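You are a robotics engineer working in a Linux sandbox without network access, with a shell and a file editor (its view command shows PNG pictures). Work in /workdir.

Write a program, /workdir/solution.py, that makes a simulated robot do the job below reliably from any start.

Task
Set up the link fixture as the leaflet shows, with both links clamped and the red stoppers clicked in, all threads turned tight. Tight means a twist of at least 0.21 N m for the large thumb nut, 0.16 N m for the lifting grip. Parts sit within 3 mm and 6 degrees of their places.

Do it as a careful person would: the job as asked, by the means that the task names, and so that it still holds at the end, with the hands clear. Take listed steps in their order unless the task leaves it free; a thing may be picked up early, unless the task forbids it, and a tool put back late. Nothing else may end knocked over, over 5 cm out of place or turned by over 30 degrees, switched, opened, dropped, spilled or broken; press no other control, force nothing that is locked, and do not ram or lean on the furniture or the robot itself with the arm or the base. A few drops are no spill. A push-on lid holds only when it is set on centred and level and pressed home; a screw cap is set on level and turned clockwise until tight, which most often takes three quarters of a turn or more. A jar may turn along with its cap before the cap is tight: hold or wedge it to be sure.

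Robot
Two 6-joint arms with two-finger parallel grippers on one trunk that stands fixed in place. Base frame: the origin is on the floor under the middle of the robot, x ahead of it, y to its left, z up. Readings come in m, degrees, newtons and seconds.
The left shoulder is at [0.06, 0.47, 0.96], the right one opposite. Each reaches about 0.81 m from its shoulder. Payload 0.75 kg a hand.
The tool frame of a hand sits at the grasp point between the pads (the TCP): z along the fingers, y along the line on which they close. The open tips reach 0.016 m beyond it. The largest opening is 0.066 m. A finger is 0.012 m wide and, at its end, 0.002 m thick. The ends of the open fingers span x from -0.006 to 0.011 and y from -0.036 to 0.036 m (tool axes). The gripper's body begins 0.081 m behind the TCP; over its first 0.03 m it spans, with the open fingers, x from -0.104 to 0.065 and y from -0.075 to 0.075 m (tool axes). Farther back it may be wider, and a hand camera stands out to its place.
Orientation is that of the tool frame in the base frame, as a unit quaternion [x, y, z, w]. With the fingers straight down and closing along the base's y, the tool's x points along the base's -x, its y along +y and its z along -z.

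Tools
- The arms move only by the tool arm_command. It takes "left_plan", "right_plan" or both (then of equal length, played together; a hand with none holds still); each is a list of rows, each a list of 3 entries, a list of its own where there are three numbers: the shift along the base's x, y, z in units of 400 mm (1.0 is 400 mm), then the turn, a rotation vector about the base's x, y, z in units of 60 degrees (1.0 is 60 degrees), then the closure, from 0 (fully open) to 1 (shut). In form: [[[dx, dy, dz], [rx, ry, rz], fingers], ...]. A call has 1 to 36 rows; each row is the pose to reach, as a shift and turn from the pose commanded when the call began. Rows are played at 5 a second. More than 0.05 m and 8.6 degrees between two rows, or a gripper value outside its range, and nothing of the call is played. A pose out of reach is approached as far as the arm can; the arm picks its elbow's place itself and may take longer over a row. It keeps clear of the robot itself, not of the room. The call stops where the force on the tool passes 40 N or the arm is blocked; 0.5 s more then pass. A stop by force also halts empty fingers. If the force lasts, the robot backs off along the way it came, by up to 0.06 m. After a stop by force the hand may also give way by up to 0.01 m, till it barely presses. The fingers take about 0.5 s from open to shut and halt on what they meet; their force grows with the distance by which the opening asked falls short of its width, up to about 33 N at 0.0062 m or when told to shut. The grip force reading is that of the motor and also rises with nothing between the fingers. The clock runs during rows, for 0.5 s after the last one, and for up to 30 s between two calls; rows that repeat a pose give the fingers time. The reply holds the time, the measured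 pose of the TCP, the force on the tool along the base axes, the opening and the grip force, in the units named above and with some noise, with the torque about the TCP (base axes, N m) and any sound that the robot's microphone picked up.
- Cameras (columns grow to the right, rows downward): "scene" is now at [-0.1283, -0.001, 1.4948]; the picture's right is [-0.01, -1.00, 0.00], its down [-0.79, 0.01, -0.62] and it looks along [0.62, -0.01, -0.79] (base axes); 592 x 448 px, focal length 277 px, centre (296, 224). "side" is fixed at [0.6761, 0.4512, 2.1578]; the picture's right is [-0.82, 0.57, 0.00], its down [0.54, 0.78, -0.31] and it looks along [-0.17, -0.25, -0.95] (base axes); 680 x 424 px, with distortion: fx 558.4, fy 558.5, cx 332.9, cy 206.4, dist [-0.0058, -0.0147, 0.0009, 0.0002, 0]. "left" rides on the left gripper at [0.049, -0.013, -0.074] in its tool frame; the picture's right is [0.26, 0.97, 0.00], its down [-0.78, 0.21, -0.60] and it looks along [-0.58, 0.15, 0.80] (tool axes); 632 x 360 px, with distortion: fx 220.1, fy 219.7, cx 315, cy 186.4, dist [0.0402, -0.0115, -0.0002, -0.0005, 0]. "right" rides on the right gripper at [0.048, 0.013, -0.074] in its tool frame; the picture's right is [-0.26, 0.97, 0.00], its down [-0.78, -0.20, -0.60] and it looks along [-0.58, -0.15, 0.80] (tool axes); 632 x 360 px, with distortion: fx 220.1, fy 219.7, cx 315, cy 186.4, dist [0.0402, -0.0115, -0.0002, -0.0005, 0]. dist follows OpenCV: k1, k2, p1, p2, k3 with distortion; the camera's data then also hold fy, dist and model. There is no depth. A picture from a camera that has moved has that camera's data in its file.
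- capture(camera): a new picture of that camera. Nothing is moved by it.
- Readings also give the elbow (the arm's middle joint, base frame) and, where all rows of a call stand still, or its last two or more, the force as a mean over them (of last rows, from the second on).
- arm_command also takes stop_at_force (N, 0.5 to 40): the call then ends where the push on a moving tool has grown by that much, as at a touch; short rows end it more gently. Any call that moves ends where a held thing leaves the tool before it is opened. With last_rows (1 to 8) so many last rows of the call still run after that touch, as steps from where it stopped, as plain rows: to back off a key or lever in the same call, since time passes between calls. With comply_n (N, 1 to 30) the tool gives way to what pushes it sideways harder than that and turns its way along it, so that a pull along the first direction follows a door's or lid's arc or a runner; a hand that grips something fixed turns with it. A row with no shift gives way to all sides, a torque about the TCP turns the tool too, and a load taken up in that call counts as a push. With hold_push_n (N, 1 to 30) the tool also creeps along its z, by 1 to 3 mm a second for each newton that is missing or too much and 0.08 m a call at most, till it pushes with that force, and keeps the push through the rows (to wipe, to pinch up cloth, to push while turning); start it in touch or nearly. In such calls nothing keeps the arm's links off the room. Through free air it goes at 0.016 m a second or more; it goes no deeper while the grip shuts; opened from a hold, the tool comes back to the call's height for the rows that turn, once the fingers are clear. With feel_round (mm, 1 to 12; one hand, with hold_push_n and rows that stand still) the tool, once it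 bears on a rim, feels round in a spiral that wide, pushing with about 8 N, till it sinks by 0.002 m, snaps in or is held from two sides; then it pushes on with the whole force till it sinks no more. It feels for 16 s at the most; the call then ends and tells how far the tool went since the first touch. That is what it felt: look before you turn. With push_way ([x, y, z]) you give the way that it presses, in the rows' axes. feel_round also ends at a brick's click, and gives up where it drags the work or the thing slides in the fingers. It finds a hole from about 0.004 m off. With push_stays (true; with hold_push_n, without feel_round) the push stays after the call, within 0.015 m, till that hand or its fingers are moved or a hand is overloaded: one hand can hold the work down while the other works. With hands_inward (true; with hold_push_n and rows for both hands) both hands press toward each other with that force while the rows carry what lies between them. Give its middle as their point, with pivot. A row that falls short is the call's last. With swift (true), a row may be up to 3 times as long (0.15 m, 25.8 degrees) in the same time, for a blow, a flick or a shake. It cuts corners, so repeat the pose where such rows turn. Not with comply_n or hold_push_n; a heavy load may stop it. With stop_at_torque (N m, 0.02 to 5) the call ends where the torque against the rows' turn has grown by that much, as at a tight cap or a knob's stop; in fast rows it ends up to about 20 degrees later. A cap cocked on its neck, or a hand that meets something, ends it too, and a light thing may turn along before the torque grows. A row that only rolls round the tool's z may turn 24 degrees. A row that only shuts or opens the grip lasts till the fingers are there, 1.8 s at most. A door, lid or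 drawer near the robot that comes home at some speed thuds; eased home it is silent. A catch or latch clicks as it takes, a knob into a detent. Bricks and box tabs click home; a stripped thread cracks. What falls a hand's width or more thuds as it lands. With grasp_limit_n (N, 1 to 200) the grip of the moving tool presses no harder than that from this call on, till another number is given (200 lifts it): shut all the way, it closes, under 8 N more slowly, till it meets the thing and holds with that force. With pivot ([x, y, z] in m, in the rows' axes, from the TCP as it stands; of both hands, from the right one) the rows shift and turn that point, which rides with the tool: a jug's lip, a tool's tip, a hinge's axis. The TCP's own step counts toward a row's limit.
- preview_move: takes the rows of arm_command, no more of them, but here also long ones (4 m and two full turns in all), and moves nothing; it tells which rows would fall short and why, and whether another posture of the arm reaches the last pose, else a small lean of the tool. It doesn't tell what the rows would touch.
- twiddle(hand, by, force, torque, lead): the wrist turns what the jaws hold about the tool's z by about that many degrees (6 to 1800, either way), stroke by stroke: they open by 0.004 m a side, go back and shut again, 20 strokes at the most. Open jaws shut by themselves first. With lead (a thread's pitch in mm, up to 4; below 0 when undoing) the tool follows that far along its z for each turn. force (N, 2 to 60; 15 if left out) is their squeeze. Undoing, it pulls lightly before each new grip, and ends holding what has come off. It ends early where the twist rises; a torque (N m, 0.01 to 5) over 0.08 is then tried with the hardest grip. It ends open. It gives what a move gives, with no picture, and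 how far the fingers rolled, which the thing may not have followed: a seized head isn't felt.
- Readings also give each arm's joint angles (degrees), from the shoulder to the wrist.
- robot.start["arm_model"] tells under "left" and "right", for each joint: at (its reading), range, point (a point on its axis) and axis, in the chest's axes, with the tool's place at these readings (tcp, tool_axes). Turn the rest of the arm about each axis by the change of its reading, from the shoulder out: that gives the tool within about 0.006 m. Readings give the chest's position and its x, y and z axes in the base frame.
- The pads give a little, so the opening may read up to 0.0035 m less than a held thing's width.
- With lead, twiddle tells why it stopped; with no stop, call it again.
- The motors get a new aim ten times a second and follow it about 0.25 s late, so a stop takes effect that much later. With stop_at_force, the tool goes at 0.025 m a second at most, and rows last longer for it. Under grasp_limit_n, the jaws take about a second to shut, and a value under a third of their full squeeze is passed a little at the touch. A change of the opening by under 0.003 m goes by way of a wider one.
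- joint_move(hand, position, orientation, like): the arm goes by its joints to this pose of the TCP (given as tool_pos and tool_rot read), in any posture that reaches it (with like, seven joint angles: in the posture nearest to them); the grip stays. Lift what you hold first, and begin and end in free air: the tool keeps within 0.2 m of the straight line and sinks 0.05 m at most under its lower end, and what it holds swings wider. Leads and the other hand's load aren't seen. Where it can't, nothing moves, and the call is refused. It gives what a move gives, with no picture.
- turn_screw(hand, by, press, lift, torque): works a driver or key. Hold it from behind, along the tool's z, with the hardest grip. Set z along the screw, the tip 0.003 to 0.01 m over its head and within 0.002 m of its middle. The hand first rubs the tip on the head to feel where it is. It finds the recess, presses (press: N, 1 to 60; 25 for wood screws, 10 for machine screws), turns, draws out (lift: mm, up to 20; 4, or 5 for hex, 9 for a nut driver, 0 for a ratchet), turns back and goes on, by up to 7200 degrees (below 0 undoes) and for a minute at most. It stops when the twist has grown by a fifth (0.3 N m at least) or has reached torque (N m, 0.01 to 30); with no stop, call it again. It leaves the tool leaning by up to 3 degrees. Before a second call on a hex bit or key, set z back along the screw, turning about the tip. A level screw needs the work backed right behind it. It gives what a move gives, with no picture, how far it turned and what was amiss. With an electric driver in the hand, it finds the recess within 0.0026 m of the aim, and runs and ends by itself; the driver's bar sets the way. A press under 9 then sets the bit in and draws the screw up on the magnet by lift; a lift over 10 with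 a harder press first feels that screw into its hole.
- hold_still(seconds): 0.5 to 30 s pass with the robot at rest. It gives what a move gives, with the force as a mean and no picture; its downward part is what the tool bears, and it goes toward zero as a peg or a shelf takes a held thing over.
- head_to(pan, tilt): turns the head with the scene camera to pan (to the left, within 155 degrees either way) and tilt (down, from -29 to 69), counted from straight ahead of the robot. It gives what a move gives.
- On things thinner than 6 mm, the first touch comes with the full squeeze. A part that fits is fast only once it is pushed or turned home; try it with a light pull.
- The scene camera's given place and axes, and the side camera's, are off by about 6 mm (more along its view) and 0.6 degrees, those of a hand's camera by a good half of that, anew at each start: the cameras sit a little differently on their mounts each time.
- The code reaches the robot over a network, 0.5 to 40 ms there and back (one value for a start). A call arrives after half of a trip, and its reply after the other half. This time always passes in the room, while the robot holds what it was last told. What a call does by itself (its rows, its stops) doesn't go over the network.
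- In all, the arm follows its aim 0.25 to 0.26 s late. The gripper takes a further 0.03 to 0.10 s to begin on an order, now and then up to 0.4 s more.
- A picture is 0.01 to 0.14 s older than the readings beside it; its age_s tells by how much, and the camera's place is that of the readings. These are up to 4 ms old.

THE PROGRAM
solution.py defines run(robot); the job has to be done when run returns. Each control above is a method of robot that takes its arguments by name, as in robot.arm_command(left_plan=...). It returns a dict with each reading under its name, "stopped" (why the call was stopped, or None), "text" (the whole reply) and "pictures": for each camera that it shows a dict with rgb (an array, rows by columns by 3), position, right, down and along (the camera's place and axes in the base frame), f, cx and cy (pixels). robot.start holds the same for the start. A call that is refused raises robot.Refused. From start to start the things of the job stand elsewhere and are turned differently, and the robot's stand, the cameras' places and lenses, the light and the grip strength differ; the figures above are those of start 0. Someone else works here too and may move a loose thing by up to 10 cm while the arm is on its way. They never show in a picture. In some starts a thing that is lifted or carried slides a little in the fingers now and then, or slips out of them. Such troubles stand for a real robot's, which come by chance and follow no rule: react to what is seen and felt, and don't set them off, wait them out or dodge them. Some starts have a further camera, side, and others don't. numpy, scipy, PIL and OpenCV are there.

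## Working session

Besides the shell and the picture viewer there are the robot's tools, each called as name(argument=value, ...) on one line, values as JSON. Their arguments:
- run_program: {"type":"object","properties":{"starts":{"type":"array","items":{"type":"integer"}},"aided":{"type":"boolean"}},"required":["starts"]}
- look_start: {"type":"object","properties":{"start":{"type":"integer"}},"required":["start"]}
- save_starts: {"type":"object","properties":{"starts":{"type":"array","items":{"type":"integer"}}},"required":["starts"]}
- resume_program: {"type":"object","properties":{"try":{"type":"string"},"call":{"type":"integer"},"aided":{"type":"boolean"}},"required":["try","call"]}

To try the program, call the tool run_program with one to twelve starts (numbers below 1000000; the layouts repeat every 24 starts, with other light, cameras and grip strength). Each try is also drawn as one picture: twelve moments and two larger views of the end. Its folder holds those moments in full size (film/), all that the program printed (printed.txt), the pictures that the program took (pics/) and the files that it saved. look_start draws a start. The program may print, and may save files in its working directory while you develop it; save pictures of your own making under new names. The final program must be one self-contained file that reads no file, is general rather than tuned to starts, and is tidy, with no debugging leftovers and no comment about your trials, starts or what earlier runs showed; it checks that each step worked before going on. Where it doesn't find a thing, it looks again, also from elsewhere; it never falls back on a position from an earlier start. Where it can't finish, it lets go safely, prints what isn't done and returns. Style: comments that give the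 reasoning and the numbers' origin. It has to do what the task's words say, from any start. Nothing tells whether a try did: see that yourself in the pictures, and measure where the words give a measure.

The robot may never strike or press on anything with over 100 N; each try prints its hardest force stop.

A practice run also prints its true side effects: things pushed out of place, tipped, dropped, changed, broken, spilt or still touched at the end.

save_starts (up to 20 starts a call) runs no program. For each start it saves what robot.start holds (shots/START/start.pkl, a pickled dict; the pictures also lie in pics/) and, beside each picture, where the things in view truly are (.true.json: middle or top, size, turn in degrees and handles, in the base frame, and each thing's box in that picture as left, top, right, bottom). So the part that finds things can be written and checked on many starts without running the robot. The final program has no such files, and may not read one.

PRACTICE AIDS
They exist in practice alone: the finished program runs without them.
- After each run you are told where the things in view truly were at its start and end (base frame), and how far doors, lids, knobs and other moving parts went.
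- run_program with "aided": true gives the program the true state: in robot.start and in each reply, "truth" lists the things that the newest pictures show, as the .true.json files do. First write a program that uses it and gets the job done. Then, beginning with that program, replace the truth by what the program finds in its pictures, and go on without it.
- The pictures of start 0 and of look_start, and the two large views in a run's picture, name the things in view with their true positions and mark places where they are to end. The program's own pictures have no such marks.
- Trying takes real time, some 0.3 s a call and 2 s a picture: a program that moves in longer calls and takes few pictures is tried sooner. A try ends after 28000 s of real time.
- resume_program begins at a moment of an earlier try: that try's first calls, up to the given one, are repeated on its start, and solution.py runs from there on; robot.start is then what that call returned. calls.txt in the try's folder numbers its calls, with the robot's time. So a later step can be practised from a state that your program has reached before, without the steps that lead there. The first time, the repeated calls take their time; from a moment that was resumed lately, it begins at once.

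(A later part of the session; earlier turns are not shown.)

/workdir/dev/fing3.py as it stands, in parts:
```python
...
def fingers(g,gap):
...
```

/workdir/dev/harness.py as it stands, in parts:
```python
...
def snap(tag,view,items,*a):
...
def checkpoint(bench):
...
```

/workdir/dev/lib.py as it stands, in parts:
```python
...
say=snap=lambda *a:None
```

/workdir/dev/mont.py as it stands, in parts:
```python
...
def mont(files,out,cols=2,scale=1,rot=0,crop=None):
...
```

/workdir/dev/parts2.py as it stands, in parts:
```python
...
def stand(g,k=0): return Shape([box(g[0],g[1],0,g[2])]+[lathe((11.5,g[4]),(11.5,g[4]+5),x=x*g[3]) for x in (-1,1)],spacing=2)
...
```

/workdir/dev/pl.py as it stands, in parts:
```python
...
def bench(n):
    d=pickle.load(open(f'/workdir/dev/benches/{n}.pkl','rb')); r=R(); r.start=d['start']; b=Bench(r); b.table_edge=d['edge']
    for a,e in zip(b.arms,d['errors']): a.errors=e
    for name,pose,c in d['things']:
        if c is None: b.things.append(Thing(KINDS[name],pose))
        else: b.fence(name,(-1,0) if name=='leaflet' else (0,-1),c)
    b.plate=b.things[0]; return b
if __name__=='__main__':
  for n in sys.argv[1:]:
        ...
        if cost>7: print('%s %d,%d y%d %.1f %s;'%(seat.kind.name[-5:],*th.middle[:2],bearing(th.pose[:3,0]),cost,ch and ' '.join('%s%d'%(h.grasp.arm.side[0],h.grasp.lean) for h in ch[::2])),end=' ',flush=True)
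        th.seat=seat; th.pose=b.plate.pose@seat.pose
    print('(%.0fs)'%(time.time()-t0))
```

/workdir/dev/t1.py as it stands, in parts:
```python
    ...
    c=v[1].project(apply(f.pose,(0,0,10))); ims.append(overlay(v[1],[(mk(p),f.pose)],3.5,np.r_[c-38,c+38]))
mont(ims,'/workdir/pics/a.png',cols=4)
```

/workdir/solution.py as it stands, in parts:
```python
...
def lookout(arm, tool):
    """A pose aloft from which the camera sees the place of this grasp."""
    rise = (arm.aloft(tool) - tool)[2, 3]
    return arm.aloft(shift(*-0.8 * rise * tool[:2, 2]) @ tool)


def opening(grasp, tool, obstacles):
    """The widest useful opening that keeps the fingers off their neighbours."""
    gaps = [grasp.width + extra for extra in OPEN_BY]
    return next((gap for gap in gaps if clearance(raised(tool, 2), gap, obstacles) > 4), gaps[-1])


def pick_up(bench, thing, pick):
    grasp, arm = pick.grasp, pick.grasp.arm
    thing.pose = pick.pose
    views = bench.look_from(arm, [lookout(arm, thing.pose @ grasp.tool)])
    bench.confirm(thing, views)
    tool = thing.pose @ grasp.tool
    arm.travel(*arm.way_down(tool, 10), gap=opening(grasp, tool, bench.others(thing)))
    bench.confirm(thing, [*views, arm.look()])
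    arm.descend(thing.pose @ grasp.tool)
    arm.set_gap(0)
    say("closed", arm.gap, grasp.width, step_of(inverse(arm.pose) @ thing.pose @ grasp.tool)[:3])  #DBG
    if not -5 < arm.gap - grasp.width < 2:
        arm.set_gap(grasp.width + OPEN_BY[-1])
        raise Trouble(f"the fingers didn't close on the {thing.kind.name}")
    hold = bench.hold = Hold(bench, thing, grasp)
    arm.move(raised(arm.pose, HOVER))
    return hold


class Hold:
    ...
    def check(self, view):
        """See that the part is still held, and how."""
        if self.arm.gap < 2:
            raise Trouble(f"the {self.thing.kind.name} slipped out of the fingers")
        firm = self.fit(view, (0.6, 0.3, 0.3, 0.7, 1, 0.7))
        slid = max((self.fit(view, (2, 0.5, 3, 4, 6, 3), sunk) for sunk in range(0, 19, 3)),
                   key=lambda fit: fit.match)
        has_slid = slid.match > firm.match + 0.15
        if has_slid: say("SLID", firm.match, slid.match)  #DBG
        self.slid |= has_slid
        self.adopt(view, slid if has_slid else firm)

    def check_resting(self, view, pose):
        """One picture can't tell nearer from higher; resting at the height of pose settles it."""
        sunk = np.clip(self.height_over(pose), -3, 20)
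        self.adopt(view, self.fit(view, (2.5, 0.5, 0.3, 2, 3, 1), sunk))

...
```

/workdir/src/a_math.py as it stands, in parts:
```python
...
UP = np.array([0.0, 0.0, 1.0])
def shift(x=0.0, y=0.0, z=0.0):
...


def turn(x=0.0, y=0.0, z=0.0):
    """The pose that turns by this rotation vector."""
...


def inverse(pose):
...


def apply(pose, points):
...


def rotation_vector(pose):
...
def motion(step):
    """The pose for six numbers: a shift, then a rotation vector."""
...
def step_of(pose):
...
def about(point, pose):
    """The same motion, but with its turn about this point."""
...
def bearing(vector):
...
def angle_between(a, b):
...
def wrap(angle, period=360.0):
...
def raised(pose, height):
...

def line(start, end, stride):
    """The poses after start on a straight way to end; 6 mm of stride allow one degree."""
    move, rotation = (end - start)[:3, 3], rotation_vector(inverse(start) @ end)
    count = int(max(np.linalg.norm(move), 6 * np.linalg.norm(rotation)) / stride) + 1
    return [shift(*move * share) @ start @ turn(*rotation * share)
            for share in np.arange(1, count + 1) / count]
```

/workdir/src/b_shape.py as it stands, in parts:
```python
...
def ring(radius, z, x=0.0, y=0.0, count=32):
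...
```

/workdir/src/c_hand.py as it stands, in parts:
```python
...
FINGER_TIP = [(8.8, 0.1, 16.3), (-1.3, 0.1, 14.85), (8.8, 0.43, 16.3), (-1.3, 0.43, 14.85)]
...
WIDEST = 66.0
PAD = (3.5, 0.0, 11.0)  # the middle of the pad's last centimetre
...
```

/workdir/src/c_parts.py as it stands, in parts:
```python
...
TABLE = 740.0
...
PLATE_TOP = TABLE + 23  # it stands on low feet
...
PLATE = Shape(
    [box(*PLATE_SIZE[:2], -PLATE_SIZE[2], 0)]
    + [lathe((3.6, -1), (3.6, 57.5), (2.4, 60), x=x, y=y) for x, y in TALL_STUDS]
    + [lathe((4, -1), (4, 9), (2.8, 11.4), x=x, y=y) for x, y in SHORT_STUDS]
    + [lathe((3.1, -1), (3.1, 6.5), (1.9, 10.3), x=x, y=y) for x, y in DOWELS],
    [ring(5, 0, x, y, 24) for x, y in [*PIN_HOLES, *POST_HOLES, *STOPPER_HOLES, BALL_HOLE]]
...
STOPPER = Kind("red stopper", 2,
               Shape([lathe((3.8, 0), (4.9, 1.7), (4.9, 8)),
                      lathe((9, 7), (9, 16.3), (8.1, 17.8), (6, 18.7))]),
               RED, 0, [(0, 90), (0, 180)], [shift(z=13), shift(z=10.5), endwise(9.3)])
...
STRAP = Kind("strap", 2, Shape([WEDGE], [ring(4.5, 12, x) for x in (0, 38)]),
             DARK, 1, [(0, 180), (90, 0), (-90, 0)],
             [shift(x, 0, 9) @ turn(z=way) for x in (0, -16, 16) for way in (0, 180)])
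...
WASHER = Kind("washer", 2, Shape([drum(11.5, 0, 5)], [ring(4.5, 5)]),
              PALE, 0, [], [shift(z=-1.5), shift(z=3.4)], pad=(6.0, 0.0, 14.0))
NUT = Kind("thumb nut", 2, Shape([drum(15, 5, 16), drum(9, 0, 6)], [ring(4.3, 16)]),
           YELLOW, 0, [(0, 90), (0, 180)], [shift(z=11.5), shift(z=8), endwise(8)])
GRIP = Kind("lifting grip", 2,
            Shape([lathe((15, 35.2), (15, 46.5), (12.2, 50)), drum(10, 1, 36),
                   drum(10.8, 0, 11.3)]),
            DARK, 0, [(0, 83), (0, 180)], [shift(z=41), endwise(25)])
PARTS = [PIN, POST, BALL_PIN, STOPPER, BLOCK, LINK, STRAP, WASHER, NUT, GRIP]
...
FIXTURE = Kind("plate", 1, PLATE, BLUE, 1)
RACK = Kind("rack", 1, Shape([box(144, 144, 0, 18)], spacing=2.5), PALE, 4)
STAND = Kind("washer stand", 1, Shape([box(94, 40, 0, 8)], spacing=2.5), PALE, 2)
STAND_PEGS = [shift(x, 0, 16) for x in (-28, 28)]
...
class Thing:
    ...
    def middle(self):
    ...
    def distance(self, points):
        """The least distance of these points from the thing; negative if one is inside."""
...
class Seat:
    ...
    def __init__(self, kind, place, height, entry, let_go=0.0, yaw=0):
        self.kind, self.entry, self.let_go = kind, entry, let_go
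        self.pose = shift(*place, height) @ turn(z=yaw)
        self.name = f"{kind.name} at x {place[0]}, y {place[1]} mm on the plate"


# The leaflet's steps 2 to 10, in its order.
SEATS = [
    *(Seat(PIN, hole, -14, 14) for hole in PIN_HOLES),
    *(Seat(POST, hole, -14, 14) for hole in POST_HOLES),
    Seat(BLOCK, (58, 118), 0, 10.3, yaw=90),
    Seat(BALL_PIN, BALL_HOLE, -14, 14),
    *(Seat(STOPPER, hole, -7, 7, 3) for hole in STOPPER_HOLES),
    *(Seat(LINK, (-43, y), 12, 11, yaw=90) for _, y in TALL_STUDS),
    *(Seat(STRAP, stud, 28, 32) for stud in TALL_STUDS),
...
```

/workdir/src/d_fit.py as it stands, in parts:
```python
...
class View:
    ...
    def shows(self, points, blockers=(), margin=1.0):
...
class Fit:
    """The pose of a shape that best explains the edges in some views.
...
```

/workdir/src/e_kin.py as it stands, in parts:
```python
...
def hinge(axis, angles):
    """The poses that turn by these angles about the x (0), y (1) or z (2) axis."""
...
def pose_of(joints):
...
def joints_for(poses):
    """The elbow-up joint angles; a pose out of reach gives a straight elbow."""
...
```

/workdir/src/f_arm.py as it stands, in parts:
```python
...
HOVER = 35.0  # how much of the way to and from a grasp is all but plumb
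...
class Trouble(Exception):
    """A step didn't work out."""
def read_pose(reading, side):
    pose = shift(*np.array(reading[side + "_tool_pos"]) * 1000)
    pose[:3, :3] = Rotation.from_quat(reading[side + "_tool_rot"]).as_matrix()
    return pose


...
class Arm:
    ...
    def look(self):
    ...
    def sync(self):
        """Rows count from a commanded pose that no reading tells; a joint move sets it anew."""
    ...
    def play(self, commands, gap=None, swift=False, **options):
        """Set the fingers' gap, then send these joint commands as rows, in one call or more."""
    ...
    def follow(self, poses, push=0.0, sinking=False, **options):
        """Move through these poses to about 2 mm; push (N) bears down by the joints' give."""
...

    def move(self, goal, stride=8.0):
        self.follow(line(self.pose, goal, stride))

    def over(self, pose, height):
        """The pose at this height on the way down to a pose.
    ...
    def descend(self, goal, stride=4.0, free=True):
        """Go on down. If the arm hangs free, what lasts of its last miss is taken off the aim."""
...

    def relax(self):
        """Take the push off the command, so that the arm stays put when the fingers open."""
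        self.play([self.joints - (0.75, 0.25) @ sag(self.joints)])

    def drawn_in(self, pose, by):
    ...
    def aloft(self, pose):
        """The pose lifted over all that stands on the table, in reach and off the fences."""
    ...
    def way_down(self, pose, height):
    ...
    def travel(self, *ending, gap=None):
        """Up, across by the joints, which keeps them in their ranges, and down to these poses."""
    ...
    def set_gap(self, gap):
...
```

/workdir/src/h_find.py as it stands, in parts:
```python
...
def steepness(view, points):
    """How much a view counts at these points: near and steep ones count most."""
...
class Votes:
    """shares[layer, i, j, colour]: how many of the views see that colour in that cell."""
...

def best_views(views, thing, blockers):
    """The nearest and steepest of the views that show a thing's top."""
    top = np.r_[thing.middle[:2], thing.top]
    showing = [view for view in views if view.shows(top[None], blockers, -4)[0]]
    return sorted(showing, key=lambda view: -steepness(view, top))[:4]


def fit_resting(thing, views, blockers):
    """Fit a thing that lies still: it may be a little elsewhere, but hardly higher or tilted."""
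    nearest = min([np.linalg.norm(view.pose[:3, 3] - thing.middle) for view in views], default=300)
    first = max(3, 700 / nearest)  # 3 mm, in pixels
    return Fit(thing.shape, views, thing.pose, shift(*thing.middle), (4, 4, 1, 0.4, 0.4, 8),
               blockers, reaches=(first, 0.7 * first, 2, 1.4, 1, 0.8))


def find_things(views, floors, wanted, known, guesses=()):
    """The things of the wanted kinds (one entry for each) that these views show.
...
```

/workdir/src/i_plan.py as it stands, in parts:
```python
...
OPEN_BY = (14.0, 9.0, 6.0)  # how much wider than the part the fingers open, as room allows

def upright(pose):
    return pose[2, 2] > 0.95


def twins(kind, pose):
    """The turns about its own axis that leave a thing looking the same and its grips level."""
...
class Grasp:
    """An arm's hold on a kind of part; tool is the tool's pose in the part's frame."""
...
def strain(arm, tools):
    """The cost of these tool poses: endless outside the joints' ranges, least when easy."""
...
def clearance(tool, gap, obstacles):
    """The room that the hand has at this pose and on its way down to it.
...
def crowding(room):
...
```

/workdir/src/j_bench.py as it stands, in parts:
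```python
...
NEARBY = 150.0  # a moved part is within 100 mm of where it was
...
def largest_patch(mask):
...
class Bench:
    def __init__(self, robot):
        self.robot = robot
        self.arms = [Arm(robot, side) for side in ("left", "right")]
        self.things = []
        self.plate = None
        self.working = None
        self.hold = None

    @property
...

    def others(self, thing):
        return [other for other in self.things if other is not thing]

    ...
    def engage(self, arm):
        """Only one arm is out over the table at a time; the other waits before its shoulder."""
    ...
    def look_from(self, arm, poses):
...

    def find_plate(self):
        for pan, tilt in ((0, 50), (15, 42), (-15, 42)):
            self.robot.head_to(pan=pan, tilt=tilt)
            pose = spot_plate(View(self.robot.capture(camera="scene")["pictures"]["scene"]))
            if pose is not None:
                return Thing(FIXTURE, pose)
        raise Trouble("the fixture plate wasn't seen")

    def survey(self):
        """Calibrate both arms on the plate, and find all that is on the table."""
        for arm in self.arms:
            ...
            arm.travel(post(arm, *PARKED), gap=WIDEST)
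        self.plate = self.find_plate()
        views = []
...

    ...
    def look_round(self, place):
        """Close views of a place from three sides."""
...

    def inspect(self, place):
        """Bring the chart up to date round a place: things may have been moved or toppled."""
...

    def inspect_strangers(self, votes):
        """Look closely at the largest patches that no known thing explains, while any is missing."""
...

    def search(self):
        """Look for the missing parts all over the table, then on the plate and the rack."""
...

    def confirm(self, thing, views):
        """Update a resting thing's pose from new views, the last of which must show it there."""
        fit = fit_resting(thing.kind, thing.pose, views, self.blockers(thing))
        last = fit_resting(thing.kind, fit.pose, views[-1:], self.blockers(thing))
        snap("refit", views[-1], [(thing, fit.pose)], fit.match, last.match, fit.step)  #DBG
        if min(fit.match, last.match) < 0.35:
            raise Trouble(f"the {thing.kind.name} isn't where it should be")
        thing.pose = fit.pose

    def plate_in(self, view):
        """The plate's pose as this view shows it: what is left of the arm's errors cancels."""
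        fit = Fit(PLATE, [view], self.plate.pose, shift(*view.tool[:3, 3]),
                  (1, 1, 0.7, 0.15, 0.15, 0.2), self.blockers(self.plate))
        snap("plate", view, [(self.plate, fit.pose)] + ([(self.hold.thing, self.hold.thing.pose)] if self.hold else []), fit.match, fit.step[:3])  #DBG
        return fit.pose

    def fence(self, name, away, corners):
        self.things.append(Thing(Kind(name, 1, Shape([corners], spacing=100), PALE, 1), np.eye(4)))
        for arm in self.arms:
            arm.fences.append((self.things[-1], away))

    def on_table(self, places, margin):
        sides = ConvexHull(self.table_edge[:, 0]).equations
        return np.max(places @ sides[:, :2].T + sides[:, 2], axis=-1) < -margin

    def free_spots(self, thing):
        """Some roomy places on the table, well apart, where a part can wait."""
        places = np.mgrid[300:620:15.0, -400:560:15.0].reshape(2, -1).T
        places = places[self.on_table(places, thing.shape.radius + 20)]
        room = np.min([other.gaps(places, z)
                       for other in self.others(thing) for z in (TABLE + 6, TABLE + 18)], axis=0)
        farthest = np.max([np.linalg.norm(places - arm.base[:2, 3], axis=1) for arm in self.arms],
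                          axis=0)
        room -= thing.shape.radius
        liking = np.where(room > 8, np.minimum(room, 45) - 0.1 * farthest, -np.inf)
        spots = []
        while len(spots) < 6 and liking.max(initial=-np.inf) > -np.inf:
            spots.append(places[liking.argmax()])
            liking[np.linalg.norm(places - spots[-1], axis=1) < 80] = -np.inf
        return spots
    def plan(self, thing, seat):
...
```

```bash
cd /workdir && cat > /tmp/e3.py <<'E'
import sys; sys.path.insert(0,'/workdir/dev'); from ed import *
cut('h_find.py','def best_views(','def fit_resting(','''def best_views(views, thing, blockers):
    """The nearest and steepest views of a thing; what is as thin as a stud may be in the way."""
    showing = [view for view in views if view.shows(thing.middle[None], blockers, -4)[0]]
    return sorted(showing, key=lambda view: -steepness(view, thing.middle))[:4]


''')
cut('j_bench.py','    def inspect(self, place):','    def inspect_strangers','''    def hiding_places(self):
        """Parts as they would be in or over the empty seats, or on the stand."""
        return [Thing(seat.kind, raised(self.plate.pose @ seat.pose, height))
                for seat in SEATS if not self.part_in(seat)
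                for height in np.arange(0, seat.entry + 2, 3)] + [
                Thing(WASHER, thing.pose @ peg)
                for thing in self.things if thing.kind is STAND for peg in STAND_PEGS]

    def inspect(self, place, doubtful=()):
        """Bring the chart up to date round a place: things may have been moved or toppled."""
        views = self.look_round(place)

        def near(things):
            return [thing for thing in things if np.linalg.norm(thing.middle[:2] - place) < NEARBY]

        self.things = [thing for thing in self.things if thing not in doubtful]
        for thing in near(self.loose):
            showing = best_views(views, thing, self.blockers(thing))
            if len(showing) > 1 and fit_resting(thing, showing, self.blockers(thing)).match < 0.25:
                say("gone", thing.kind.name, thing.middle)  #DBG
                self.things.remove(thing)
        table = Votes(views, place - NEARBY, place + NEARBY, TABLE)
        floors = [(table, self.on_table(table.places, 0))]
        for thing in self.things:
            if thing.kind in (FIXTURE, RACK, STAND):
                top = apply(thing.pose, thing.shape.pieces[0])[:, 2].max()
                floors.append((Votes(views, place - NEARBY, place + NEARBY, top),
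                               thing.gaps(table.places, top - 1) < 0))
        guesses = [Thing(thing.kind, thing.pose) for thing in doubtful] + self.hiding_places()
        say("inspect", place, [kind.name for kind in self.missing]); before = len(self.things)  #DBG
        self.things += find_things(views, floors, self.missing, self.things, near(guesses))
        for thing in self.things[before:]: snap("found", views[-1], [(thing, thing.pose)], thing.kind.name, thing.middle, angle_between(thing.pose[:3, 2], UP), thing.merit)  #DBG
        for thing, seat in product(self.loose, SEATS):
            if seat.holds(thing, self.plate.pose):
                thing.seat = seat

''')
cut('j_bench.py','    def confirm(self, thing, views):','    def fence(','''    def confirm(self, thing, views):
        """Update a resting thing's pose from new views, the last of which must show it there."""
        blockers = self.blockers(thing)
        fit = fit_resting(thing, views, blockers)
        for offset in ring(7, 0, count=6) if fit.match < 0.5 else ():
            other = fit_resting(Thing(thing.kind, shift(*offset) @ thing.pose), views, blockers)
            fit = other if other.match > fit.match + 0.05 else fit
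        last = fit_resting(Thing(thing.kind, fit.pose), views[-1:], blockers)
        snap("refit", views[-1], [(thing, fit.pose)], fit.match, last.match, (fit.pose - thing.pose)[:3, 3])  #DBG
        if min(fit.match, last.match) < 0.27:
            raise Trouble(f"the {thing.kind.name} isn't where it should be")
        thing.pose = fit.pose

    def plate_in(self, view):
        """The plate's pose as this view shows it: what is left of the arm's errors cancels."""
        frame, blockers = shift(*view.tool[:3, 3]), self.blockers(self.plate)
        fit = Fit(PLATE, [view], self.plate.pose, frame, (1, 1, 0.7, 0.15, 0.15, 0.2), blockers)
        if fit.match < 0.7 or np.linalg.norm(fit.step[:2]) > 1.5:
            # The plate is loose: some 10 N from the side move it.
            moved = max((Fit(PLATE, [view], self.plate.pose, frame, (8, 8, 0.7, 0.15, 0.15, 3),
                             blockers, shift(*offset) @ self.plate.pose, (8, 6, 4, 3, 2, 1.4, 1, 0.8))
                         for offset in product((0, -7, 7), repeat=2)), key=lambda fit: fit.match)
            if moved.match > max(fit.match - 0.01, 0.4):
                say("NOTE plate", fit.match, moved.match, moved.step[[0, 1, 5]])  #DBG
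                fit = moved
                self.move_plate(shift(*fit.pose[:2, 3], PLATE_TOP) @ turn(z=bearing(fit.pose[:3, 0])))
        snap("plate", view, [(self.plate, fit.pose)] + ([(self.hold.thing, self.hold.thing.pose)] if self.hold else []), fit.match, fit.step[:3])  #DBG
        self.plate_lost = fit.match < 0.3
        if self.plate_lost:
            raise Trouble("the plate isn't where it should be")
        return fit.pose

    def move_plate(self, pose):
        change = pose @ inverse(self.plate.pose)
        for thing in self.things:
            if thing.seat or thing is self.plate:
                thing.pose = change @ thing.pose

''')
sub('j_bench.py','''        self.plate = None
        self.working = None
        self.hold = None
''','''        self.plate, self.plate_lost = None, False
        self.table_edge = None
        self.working = None  # the arm that is out over the table
        self.hold = None
''')
sub('j_bench.py','''    def others(self, thing):''','''    def part_in(self, seat):
        return next((thing for thing in self.things if thing.seat is seat), None)

    def others(self, thing):''')
sub('j_bench.py','''    def find_plate(self):
        for pan''','''    def find_plate(self):
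        self.engage(None)
        for pan''')
sub('j_bench.py','''                return Thing(FIXTURE, pose)
''','''                return pose
''')
sub('j_bench.py','self.plate = self.find_plate()','self.plate = Thing(FIXTURE, self.find_plate())')
sub('c_parts.py','''mm on the plate"

''','''mm on the plate"

    def holds(self, thing, plate):
        """Whether this thing sits here, at least as deep as it goes by its own weight."""
        pose = inverse(plate @ self.pose) @ thing.pose
        askew = thing.kind.fold and abs(wrap(bearing(pose[:3, 0]), 360 / thing.kind.fold)) > 6
        highest = {STOPPER: 6, NUT: 9, GRIP: 7}.get(self.kind, 2.2)  # over a catch or thread
        return (thing.kind is self.kind and upright(pose) and not askew
                and np.linalg.norm(pose[:2, 3]) < 3 and pose[2, 3] < highest)

''')
sub('i_plan.py','''def upright(pose):
    return pose[2, 2] > 0.95


''','')
sub('a_math.py','''def line(start''','''def upright(pose):
    return pose[2, 2] > 0.95


def line(start''')
E
python /tmp/e3.py
cat > src/k_hold.py <<'E'
# ----------------------------------------------------------------------------
# Picking a part up, holding it and putting it down.
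# ----------------------------------------------------------------------------

def lookout(arm, tool):
    """A pose aloft from which the camera sees the place of this grasp."""
    rise = (arm.aloft(tool) - tool)[2, 3]
    return arm.aloft(shift(*-0.8 * rise * tool[:2, 2]) @ tool)


def opening(width, tool, obstacles):
    """The widest useful opening that keeps the fingers off their neighbours."""
    gaps = [min(width + extra, WIDEST) for extra in OPEN_BY]
    return next((gap for gap in gaps if clearance(raised(tool, 2), gap, obstacles) > 4), gaps[-1])


def straddle(bench, thing, grasp):
    """Bring the open fingers round a part, with a look from afar and one from 10 mm."""
    arm = grasp.arm
    views = bench.look_from(arm, [lookout(arm, thing.pose @ grasp.tool)])
    bench.confirm(thing, views)
    tool = thing.pose @ grasp.tool
    arm.travel(*arm.way_down(tool, 10), gap=opening(grasp.width, tool, bench.others(thing)))
    for _ in range(3):
        bench.confirm(thing, [*views, arm.look()])
        tool = thing.pose @ grasp.tool
        arm.descend(shift(*(tool - arm.aim)[:3, 3]) @ arm.aim)
        if np.abs((arm.pose - tool)[:3, 3]).max() < 2.5:
            return
        say("NOTE again", (arm.pose - tool)[:3, 3])  #DBG
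        arm.come_again(tool, 10)
    raise Trouble(f"the fingers didn't get round the {thing.kind.name}")


def pick_up(bench, thing, pick, goal):
    grasp, arm = pick.grasp, pick.grasp.arm
    thing.pose = pick.pose
    straddle(bench, thing, grasp)
    arm.set_gap(0)
    say("closed", arm.gap, grasp.width, step_of(inverse(arm.pose) @ thing.pose @ grasp.tool)[:3])  #DBG
    if not -5 < arm.gap - grasp.width < 2:
        raise Trouble(f"the fingers didn't close on the {thing.kind.name}")
    bench.hold = Hold(bench, thing, grasp, goal)
    arm.move(raised(arm.pose, HOVER))
    return bench.hold


def swivel(bench, thing):
    """Turn a far part that lies across the arm: the fingers take it askew and swing round."""
    grasp = skew_grasp(bench.arms, thing, bench.others(thing))
    arm, pivot = grasp.arm, apply(thing.pose @ grasp.tool, PAD)
    straddle(bench, thing, grasp)
    arm.set_gap(0)
    across = wrap(bearing(arm.pose[:3, 1]) - 90 - bearing(pivot - arm.base[:3, 3]))
    arm.follow([about(pivot, turn(z=-angle)) @ arm.pose for angle in np.linspace(0, across, 9)],
               push=1)
    thing.pose = about(pivot, turn(z=-across)) @ thing.pose
    arm.relax()
    arm.move(raised(arm.pose, HOVER), gap=opening(arm.gap, arm.pose, bench.others(thing)))
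    bench.inspect(thing.middle[:2], [thing])


class Hold:
    """A part in a hand, on its way to the pose goal; inside is its pose in the tool frame."""

    def __init__(self, bench, thing, grasp, goal):
        self.bench, self.thing, self.arm, self.goal = bench, thing, grasp.arm, goal
        self.width, self.slid = grasp.width, False
        # The pads centre and square the part; only offsets along them survive the squeeze.
        pad = shift(*thing.kind.pad)
        offset = step_of(inverse(self.arm.pose @ pad) @ thing.pose @ grasp.tool @ pad)
        self.inside = pad @ motion(offset * (1, 0, 1, 0, 1, 0)) @ inverse(grasp.tool @ pad)
        view = self.arm.look()
        self.adopt(view, self.fit(view, self.inside, (1.5, 0.3, 0.3, 0.7, 0.7, 0.7)))
        self.grasped = self.inside

    @property
    def pose(self):
        return self.arm.pose @ self.inside

    def tool_for(self, pose):
        return pose @ inverse(self.inside)

    def height_over(self, pose):
        return (self.pose - pose)[2, 3]

    def lower(self, pose, height, **options):
        """Go on down toward a pose. The hand isn't turned: that would reverse some joints."""
        tool = shift(*(pose - self.pose + self.arm.pose - self.arm.aim)[:3, 3]) @ self.arm.aim
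        self.arm.descend(self.arm.over(tool, height), **options)

    def fit(self, view, inside, sigma, slide=np.zeros(6)):
        """Fit the held part; sigma and slide count along the pads, across them and upward."""
        frame = shift(*apply(view.tool, self.thing.kind.pad)) @ turn(z=bearing(view.tool[:3, 1]) - 90)
        guess = frame @ motion(slide) @ inverse(frame) @ view.tool @ inside
        fit = Fit(self.thing.shape, [view], guess, frame, sigma, self.bench.blockers(self.thing))
        fit.merit = fit.match - 0.01 * np.linalg.norm((slide + fit.step) * (1.5, 3, 0.3, 1, 1, 1))
        return fit

    def adopt(self, view, fit):
        snap("held", view, [(self.thing, fit.pose)], fit.match, step_of(inverse(view.tool @ shift(*PAD)) @ fit.pose @ inverse(self.inside) @ shift(*PAD)), self.arm.gap)  #DBG
        self.thing.pose = fit.pose
        self.inside = inverse(view.tool) @ fit.pose
        self.arm.load = apply(self.inside, self.thing.shape.corners)

    def check(self, view):
        """See that the part is still held, and whether it has slid or tipped in the fingers."""
        if self.arm.gap < 2:
            raise Trouble(f"the {self.thing.kind.name} slipped out of the fingers")
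        firm = self.fit(view, self.grasped, (0.8, 0.3, 0.3, 0.7, 1, 0.7))
        slid = max((self.fit(view, self.grasped, (1.2, 0.4, 2, 2, 4, 2), (0, 0, rise, 0, tip, 0))
                    for rise, tip in product(range(-15, 4, 3), (-9, 0, 9))),
                   key=lambda fit: fit.merit)
        if slid.merit > firm.merit + 0.1:
            say("SLID", firm.match, slid.match)  #DBG
            self.adopt(view, slid)
            self.grasped, self.slid = self.inside, True
        else:
            self.adopt(view, firm)

    def check_resting(self, view, pose):
        """One picture can't tell nearer from higher; resting at the height of pose settles it."""
        slide = (0, 0, -np.clip(self.height_over(pose), -3, 8), 0, 0, 0)
        fit = self.fit(view, self.inside, (2.5, 0.5, 0.3, 2, 3, 1), slide)
        if fit.match > self.fit(view, self.inside, (0.8, 0.3, 0.3, 0.7, 1, 0.7)).match - 0.05:
            say("NOTE resting", slide[2])  #DBG
            self.adopt(view, fit)
            self.grasped = self.inside

    def release(self):
        """Let go and lift the hand off."""
        arm = self.arm
        arm.relax()
        self.thing.pose = self.pose
        arm.load, self.bench.hold = np.zeros((0, 3)), None
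        arm.set_gap(opening(self.width, arm.pose, self.bench.others(self.thing)))
        arm.move(raised(arm.pose, HOVER))

    def set_down(self, pose):
        arm = self.arm
        arm.travel(*arm.way_down(self.tool_for(pose), 20))
        self.check(arm.look())
        if self.slid:
            arm.come_again(self.tool_for(pose), 14)
        self.lower(pose, 6)
        self.lower(pose, -4.5 if self.slid else -2)
        self.release()
        self.thing.pose = pose

    def put_aside(self):
        """Set the part down on the free spot where that is easiest."""
        resting = raised(self.goal, -apply(self.goal, self.thing.shape.corners)[:, 2].min())
        resting = shift(*-apply(resting, self.thing.shape.middle)[:2]) @ resting
        poses = np.concatenate([shift(*spot, TABLE) @ hinge(2, range(0, 360, 15)) @ resting
                                for spot in self.bench.free_spots(self.thing)])
        costs = strain(self.arm, self.tool_for(poses))
        for k in np.flatnonzero(np.isfinite(costs)):
            costs[k] += min(50, crowding(clearance(
                raised(self.tool_for(poses[k]), 6), self.width + OPEN_BY[-1],
                self.bench.others(self.thing))))
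        self.set_down(poses[costs.argmin()])


E
cat > src/l_mount.py <<'E'
# ----------------------------------------------------------------------------
# Fitting a held part to its seat, clicking it in, and turning it tight.
# ----------------------------------------------------------------------------

PITCH = 1.25  # of the M8 studs, in mm a turn
TIGHT = {NUT: 0.21, GRIP: 0.16}  # N m, from the task
STROKE_STEP = 8  # degrees a row, just under the robot's limit


def insert(hold, seat, place):
    """Lower the part into its hole or onto its pegs; a miss is lifted and aimed anew."""
    bench, arm = hold.bench, hold.arm
    mouth = raised(place, seat.entry)
    # 18 mm leave room for a part that has slid down in the fingers on the way.
    arm.travel(*arm.way_down(hold.tool_for(bench.plate.pose @ mouth), 18))
    for attempt in range(10):
        view = arm.look()
        hold.check(view)
        plate = bench.plate_in(view)
        # Bearing down drags the hand outward, so the aim is short. After three misses it rings the place.
        astray = turn(z=137 * attempt)[:3, 0] * 0.25 * attempt * (attempt > 2)
        aim = arm.drawn_in(shift(*astray) @ plate @ mouth, 0.8)
        if attempt % 2 or np.linalg.norm(rotation_vector(inverse(aim) @ hold.pose)) < 3.5:
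            hold.lower(aim, 6)
            hold.lower(aim, -6.5, stride=3)
            say("probe", hold.height_over(aim))  #DBG
            if -3.5 < hold.height_over(aim) < -0.6:  # caught on a chamfer
                arm.wiggle()
                say("wiggled", hold.height_over(aim))  #DBG
            if hold.height_over(aim) < -3 and sink(hold, seat, plate @ place):
                return
            if hold.height_over(aim) > (-0.6 if hold.slid else 1.5):
                hold.check_resting(arm.look(), aim)
        arm.come_again(hold.tool_for(aim), 14)
    raise Trouble(f"the {seat.name} wouldn't go in")


def sink(hold, seat, home):
    """Lower a part that has entered; tells whether it is deep enough to be let go."""
    arm = hold.arm
    if seat.entry - seat.let_go > 5:
        arm.descend(raised(arm.aim, seat.let_go - 3 - (arm.aim @ hold.inside - home)[2, 3]), free=False)
        say("lowered", hold.height_over(home))  #DBG
        if hold.height_over(home) > seat.let_go + 2:
            arm.wiggle()
            say("wiggled", hold.height_over(home))  #DBG
    # A shank that binds slides home once it is free, whereas pulling it out would drag the plate.
    # The strap meets the post's peg 9 mm over its seat.
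    return hold.height_over(home) < (5 if seat.kind is STRAP else seat.entry - 3)


def mount(hold, seat):
    bench, thing = hold.bench, hold.thing
    place = raised(inverse(bench.plate.pose) @ hold.goal, -seat.let_go)
    hold.arm.heard = ""
    insert(hold, seat, place)
    hold.release()
    thing.pose, thing.seat = bench.plate.pose @ place, seat


def check_seated(bench, arm, thing):
    """See that a part is in its seat; tells where that is, and how high the part is over it."""
    view = arm.look()
    plate = bench.plate_in(view)
    home = plate @ thing.seat.pose
    fit = max((Fit(thing.shape, [view], raised(home, height), home, (0.4, 0.4, 2, 1, 1, 1),
                   bench.blockers(thing)) for height in np.arange(0, thing.seat.entry + 2, 2.5)),
              key=lambda fit: fit.match)
    snap("seated", view, [(thing, fit.pose)], fit.match, step_of(inverse(home) @ fit.pose))  #DBG
    thing.pose = bench.plate.pose @ inverse(plate) @ fit.pose
    if fit.match < 0.3 or not thing.seat.holds(thing, bench.plate.pose):
        raise Trouble(f"the {thing.seat.name} isn't seated")
    return home, (fit.pose - home)[2, 3]


def sweep(grasp, place, obstacles):
    """The tool's poses, a row apart, along the longest clockwise turn with this grasp."""
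    yaws = bearing(place - grasp.arm.base[:3, 3]) + STROKE_STEP * np.arange(9, -10, -1)
    tools = shift(*place) @ hinge(2, yaws) @ grasp.tool
    free = [np.isfinite(cost) and clearance(tool, grasp.width + OPEN_BY[0], obstacles) > 3
            for tool, cost in zip(tools, strain(grasp.arm, tools))]
    return tools[largest_patch([free])[0]]


def best_sweep(bench, thing):
    """The grasp that can turn a seated part farthest, and its poses from the seat's place."""
    place = (bench.plate.pose @ thing.seat.pose)[:3, 3]
    grasps = [Grasp(arm, thing.kind, raised(thing.kind.grips[0], 6 * (thing.kind is STOPPER)), lean)
              for arm in bench.arms for lean in range(10, 51, 5)]
    grasp, way = max(((grasp, sweep(grasp, place, bench.others(thing))) for grasp in grasps),
                     key=lambda pair: len(pair[1]) * (1 - pair[0].lean / 100))
    if len(way) < 2:
        raise Trouble(f"no hand gets at the {thing.seat.name}")
    return grasp, shift(*-place) @ way


def click_in(bench, arm, thing):
    """Press on the stopper's cap with the shut fingertips till it snaps home."""
    for push in (6, 12, 18):
        _, height = check_seated(bench, arm, thing)
        # The snap may have sounded before a trouble; then a press and the height must do.
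        if height < 1.5 and ("snap" in arm.heard or push > 12):
            return
        tool = shift(*np.r_[thing.middle[:2], thing.top] - apply(arm.pose, FINGER_TIP[0])) @ arm.pose
        arm.follow(arm.way_down(tool, 7), gap=0)
        arm.descend(raised(tool, -1.5))
        arm.follow([arm.pose], push=push, sinking=True)
        say("pressed", (arm.pose - tool)[:3, 3], arm.force)  #DBG
        arm.move(raised(tool, HOVER))
        arm.set_gap(WIDEST / 2)
    raise Trouble(f"the {thing.seat.name} didn't click in")


def stroke(arm, way, torque):
    """Turn what the fingers hold along this way; tells whether the torque stopped the turn."""
    # The stop counts from the twist that closing the fingers has left in the wrist.
    preload = np.clip(-arm.reading[arm.side + "_torque"][2], 0, 0.1)
    try:
        arm.follow(way, stop_at_torque=torque + preload)
    except Trouble as trouble:
        if "torque" not in str(trouble):
            raise
        return True
    finally: say("stroke", preload, apply(arm.pose, PAD) - apply(way[0], PAD), arm.force, arm.reading[arm.side + "_torque"][2], arm.gap)  #DBG
    return False


def screw_down(bench, thing, grasp, way):
    """Turn a threaded part stroke by stroke, swinging the leaning hand round its stud.

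    It is tight once two strokes have been stopped by the torque and it is seen to be home.
    """
    arm, gap, stops = grasp.arm, grasp.width + OPEN_BY[0], 0
    feed = PITCH * STROKE_STEP * (len(way) - 1) / 360
    # The longer thread takes six turns; the rest is for slip between the pads and the part.
    for count in range(round(11 * PITCH / feed)):
        if count % 4 == 0 or stops:
            home, height = check_seated(bench, arm, thing)
        if stops >= 2 and height < 1.5:
            return
        poses = shift(*home[:3, 3]) @ raised(way, max(height, 0))
        if count == 0 or stops:
            arm.travel(*arm.way_down(poses[0], 8), gap=gap)
        arm.descend(poses[0])
        arm.set_gap(0)
        if abs(arm.gap - grasp.width) > 4:
            raise Trouble(f"the fingers didn't close on the {thing.seat.name}")
        stops += stroke(arm, poses[1:], TIGHT[thing.kind] + 0.02)
        height -= feed
        if stops:
            arm.move(raised(arm.pose, HOVER), gap=gap)
            arm.sync()
        else:
            arm.follow([raised(poses[-1], 14), *raised(poses[::3][::-1], 16),
                        arm.over(poses[0], 16), arm.over(poses[0], 8)], gap=gap, swift=True)
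    raise Trouble(f"the {thing.seat.name} didn't get tight")


def fasten(bench, thing):
    """See that a part has gone into its seat, and click it in or turn it tight if it needs that."""
    if thing.kind in TIGHT or thing.kind is STOPPER:
        grasp, way = best_sweep(bench, thing)
        arm, heard = grasp.arm, bench.working.heard
        say("sweep", arm.side, grasp.lean, len(way))  #DBG
        bench.engage(arm)
        arm.heard = heard
        arm.travel(raised(shift(*thing.pose[:3, 3]) @ way[len(way) // 2], HOVER), gap=WIDEST)
        if thing.kind is STOPPER:
            click_in(bench, arm, thing)
        else:
            screw_down(bench, thing, grasp, way)


E
cat > src/m_job.py <<'E'
# ----------------------------------------------------------------------------
# The job.
# ----------------------------------------------------------------------------

def free_hand(bench):
    """After a trouble: put aside what is still held, open the fingers and lift the hand."""
    for attempt in range(3):
        arm, hold = bench.working, bench.hold
        try:
            if hold and arm.gap > 2 and attempt < 2:
                hold.put_aside()
            arm.load, bench.hold = np.zeros((0, 3)), None
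            gap = min(arm.gap + OPEN_BY[1], WIDEST) if arm.closure == 1 else None
            arm.travel(arm.aloft(raised(arm.pose, 10)), gap=gap)
            return arm.sync()
        except Trouble:
            say("NOTE free_hand again")  #DBG
            continue
    raise Trouble(f"the {arm.side} hand didn't come free")


def advance(bench, seat, thing, chain):
    """Take a part one grasp nearer to its seat; tells whether the seat is then finished."""
    if not thing.seat:
        if not chain:
            return swivel(bench, thing)
        hold = pick_up(bench, thing, chain[0], chain[1].pose)
        if len(chain) > 2:
            hold.set_down(hold.goal)
            return bench.confirm(thing, [hold.arm.look()])
        mount(hold, seat)
        check_seated(bench, hold.arm, thing)
    fasten(bench, thing)
    return True


def recover(bench, thing):
    """Free the hand, and find out where the part is now."""
    dropped = bench.hold and bench.working.gap < 2
    place = bench.working.pose[:2, 3]
    free_hand(bench)
    if bench.plate_lost:
        bench.move_plate(bench.find_plate())
    bench.inspect(place if dropped else thing.middle[:2], [thing])
    if thing.kind in bench.missing:
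        bench.search()


def fill(bench, seat):
    """Get a part into this seat, one grasp at a time; each is planned from what is then known."""
    reason = "the part didn't get there"
    for _ in range(12):
        thing, chain = bench.part_in(seat), None
        if not thing:
            if not any(part.kind is seat.kind for part in bench.loose):
                bench.search()
            plans = [(*bench.plan(part, seat), part) for part in bench.loose if part.kind is seat.kind]
            if not plans:
                raise Trouble(f"no {seat.kind.name} was found")
            _, chain, thing = min(plans, key=lambda plan: plan[0])
        say("==", seat.name, _, [(h.grasp.arm.side, h.grasp.lean) for h in (chain or [])[::2]], thing.middle); checkpoint(bench)  #DBG
        try:
            if advance(bench, seat, thing, chain):
                return
        except Trouble as trouble:
            say("TROUBLE", str(trouble)[:75])  #DBG
            reason = str(trouble)
            recover(bench, thing)
    raise Trouble(reason)


E
python - <<'E'
import sys; sys.path.insert(0,'/workdir/dev'); from ed import *
sub('f_arm.py','''    def move(self, goal, stride=8.0):
        self.follow(line(self.pose, goal, stride))
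''','''    def move(self, goal, gap=None):
        self.follow(line(self.pose, goal, 8), gap=gap)
''')
sub('f_arm.py','''    def relax(self):''','''    def wiggle(self):
        """Lean on the command to all sides, inward first: the soft joints make that 1 to 3 N."""
        centre, waist = pose_of(self.command), hinge(2, self.command[0])
        leans = [(-2, 0), (-3, 0), (-3, 0), (-2, 3), (-2, 3), (-2, -3), (-2, -3), (1.5, 0), (1.5, 0),
                 (0, 0)]
        self.play([joints_for(shift(*apply(waist, (*lean, 0))) @ centre) for lean in leans])

    def come_again(self, pose, height):
        """Rise straight up, and come down anew to this height over a pose."""
        way = self.way_down(pose, height)
        self.follow(line(self.pose, raised(self.pose, (way[0] - self.pose)[2, 3]), 8) + way)

    def relax(self):''')
open('/workdir/src/i_plan.py','a').write('''def skew_grasp(arms, thing, obstacles):
    """The easiest grasp of a lying thing with the fingers askew, as far as they open for that."""
    choices = []
    for arm, lean, skew in product(arms, range(-180, 180, 5), range(-45, 46, 5)):
        grasp = Grasp(arm, thing.kind, thing.kind.grips[0], lean)
        # A leaning finger is some 22 mm long at the level of a low part.
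        grasp.width = (grasp.width + 22 * np.sin(np.radians(abs(skew)))) / np.cos(np.radians(skew))
        for way in (skew, skew + 180):
            tool = thing.pose @ grasp.tool
            tool = about(apply(tool, PAD), turn(z=way)) @ tool
            cost = strain(arm, tool) + abs(skew) / 8
            if np.isfinite(cost) and grasp.width < WIDEST - 4:
                gap = min(grasp.width + OPEN_BY[-1], WIDEST)
                grasp.tool = inverse(thing.pose) @ tool
                choices.append((cost + crowding(clearance(tool, gap, obstacles)), grasp))
                break
    cost, grasp = min(choices, key=lambda choice: choice[0], default=(np.inf, None))
    if not np.isfinite(cost):
        raise Trouble(f"no grasp reaches the {thing.kind.name}")
    return grasp


''')
E
cd dev && python - <<'E'
s=open('pl.py').read()
s=s.replace("        th.seat=seat;","""        if not ch:
            t=time.time()
            try:
                g=skew_grasp(b.arms,th,b.others(th)); tool=th.pose@g.tool; piv=apply(tool,PAD); ac=wrap(bearing(tool[:3,1])-90-bearing(piv-g.arm.base[:3,3])); th.pose=about(piv,turn(z=-ac))@th.pose
                print('[swivel',g.arm.side,g.lean,'w%.0f turn %.0f -> %.1f room %.0f %.0fs]'%(g.width,ac,b.plan(th,seat)[0],min(o.distance(apply(th.pose,th.shape.points)) for o in b.others(th)),time.time()-t),end=' ')
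            except Trouble as e: print(e,end=' ')
        th.seat=seat;""")
s=s.replace("th.pose=b.plate.pose@seat.pose\n","th.pose=b.plate.pose@seat.pose\n        if th.kind in(STOPPER,NUT,GRIP): g,w=best_sweep(b,th); print('%s%d/%d'%(g.arm.side[0],g.lean,len(w)),end=' ')\n")
open('pl.py','w').write(s)
E
export OMP_NUM_THREADS=1 OPENBLAS_NUM_THREADS=1; (python pl.py 0 1 2 3 4 5 > /tmp/o1 2>&1 &  python pl.py 6 7 8 12 14 20 > /tmp/o2 2>&1; wait); cat /tmp/o1 /tmp/o2
```

```text
0 [550.   9.] 0: r10/19 l10/19 link 729,348 y103 inf None; [swivel left 45 w47 turn -47 -> 3.8 room 40 2s] r35/13 l25/14 r20/17 l10/19 (19s)
1 [548.  14.] 0: r10/19 l10/19 strap 747,-403 y-75 inf None; no grasp reaches the strap r35/13 l25/15 r20/17 l10/19 (21s)
2 [496.  69.] 0: r10/19 l10/19 strap 606,-153 y142 inf None; [swivel right 40 w26 turn -63 -> 5.5 room 34 3s] l30/17 l10/19 r15/17 l10/19 (27s)
3 [550.  81.] 0: r10/19 l10/19 strap 613,-144 y-164 7.2 r20 l35; l40/12 l20/17 r30/15 l10/19 (19s)
4 [498.  17.] 0: r10/19 l10/19 strap 718,-286 y-79 inf None; [swivel right 45 w56 turn 40 -> 9.2 room 40 2s] r20/15 l10/19 r10/19 l10/19 (22s)
5 [550.  10.] 0: r10/19 l10/19 r35/13 l30/17 r20/17 l10/19 (18s)
6 [561.  25.] 0: g pin 565,209 y96 11.8 l100 l50; l pin 685,105 y-2 8.4 l40 r25; r10/19 l10/19 r35/13 l30/15 r20/17 l10/19 (22s)
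7 [548. 118.] 0: r25/15 l10/19 strap 620,-62 y6 8.4 r35 l25; strap 720,-285 y-100 inf None; [swivel right 40 w37 turn 39 -> 6.7 room 40 2s] asher 512,-132 y82 8.9 r15 l15; l30/15 l10/19 r35/11 l10/19 (36s)
8 [550. 210.] -1: l10/19 opper 412,263 y-178 17.9 l140 l50; l10/19 strap 602,-122 y43 inf None; [swivel right 25 w24 turn 11 -> inf room 40 4s] l10/19 l10/19 l20/16 l10/19 (36s)
12 [561.  74.] 0:  post 527,483 y84 7.9 l50; r10/19 l10/19 strap 671,-157 y-177 8.0 r30 l35; strap 752,-272 y132 inf None; [swivel right 50 w37 turn -39 -> 7.4 room 40 2s] asher 519,-210 y105 8.9 r15 l15; l35/11 l25/19 r30/15 l10/19 (35s)
14 [565.  24.] 0: r10/19 l10/19 r35/13 l25/14 r25/19 l10/19 (17s)
20 [543.   9.] 0:  post 692,264 y0 11.7 l115 l50; block 390,-159 y-123 8.6 l-45; l pin 704,125 y-1 9.0 l50 r20; r10/19 l10/19 strap 389,-246 y-127 7.2 r-20; r30/13 l30/15 r15/18 l10/19 (18s)
```

```bash
cd /workdir/dev && cat > top.py <<'E'
from pl import *
def draw(b,spots=(),s=0.42):
    im=np.full((int(700*s),int(1400*s),3),40,np.uint8); P=lambda p:np.int32(np.c_[(760-np.array(p)[:,1])*s,(900-np.array(p)[:,0])*s])
    cv2.fillConvexPoly(im,P(b.table_edge[:,0]),(60,100,60)); C=[(0,200,0),(220,220,220),(10,10,10),(220,190,0),(230,0,0),(40,60,200)]
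    for t in b.things:
        for p in t.shape.pieces: cv2.fillConvexPoly(im,cv2.convexHull(P(apply(t.pose,p))),C[t.kind.colour] if t.kind in PARTS+[FIXTURE] else (140,140,140))
    for p in spots: cv2.circle(im,tuple(map(int,P([p])[0])),4,(255,0,255),1)
    return im
if __name__=='__main__':
    ims=[]
    for n in sys.argv[1:]:
        b=bench(n)
        for t in b.loose:
            if PARTS.index(t.kind)<PARTS.index(STRAP): b.things.remove(t)
        ims.append(draw(b,b.free_spots([t for t in b.loose if t.kind is STRAP][0])))
    mont(ims,'/workdir/pics/a.png',cols=2)
E
rm -f ../pics/a.png; python top.py 1 8
```

```text
(no output)
```

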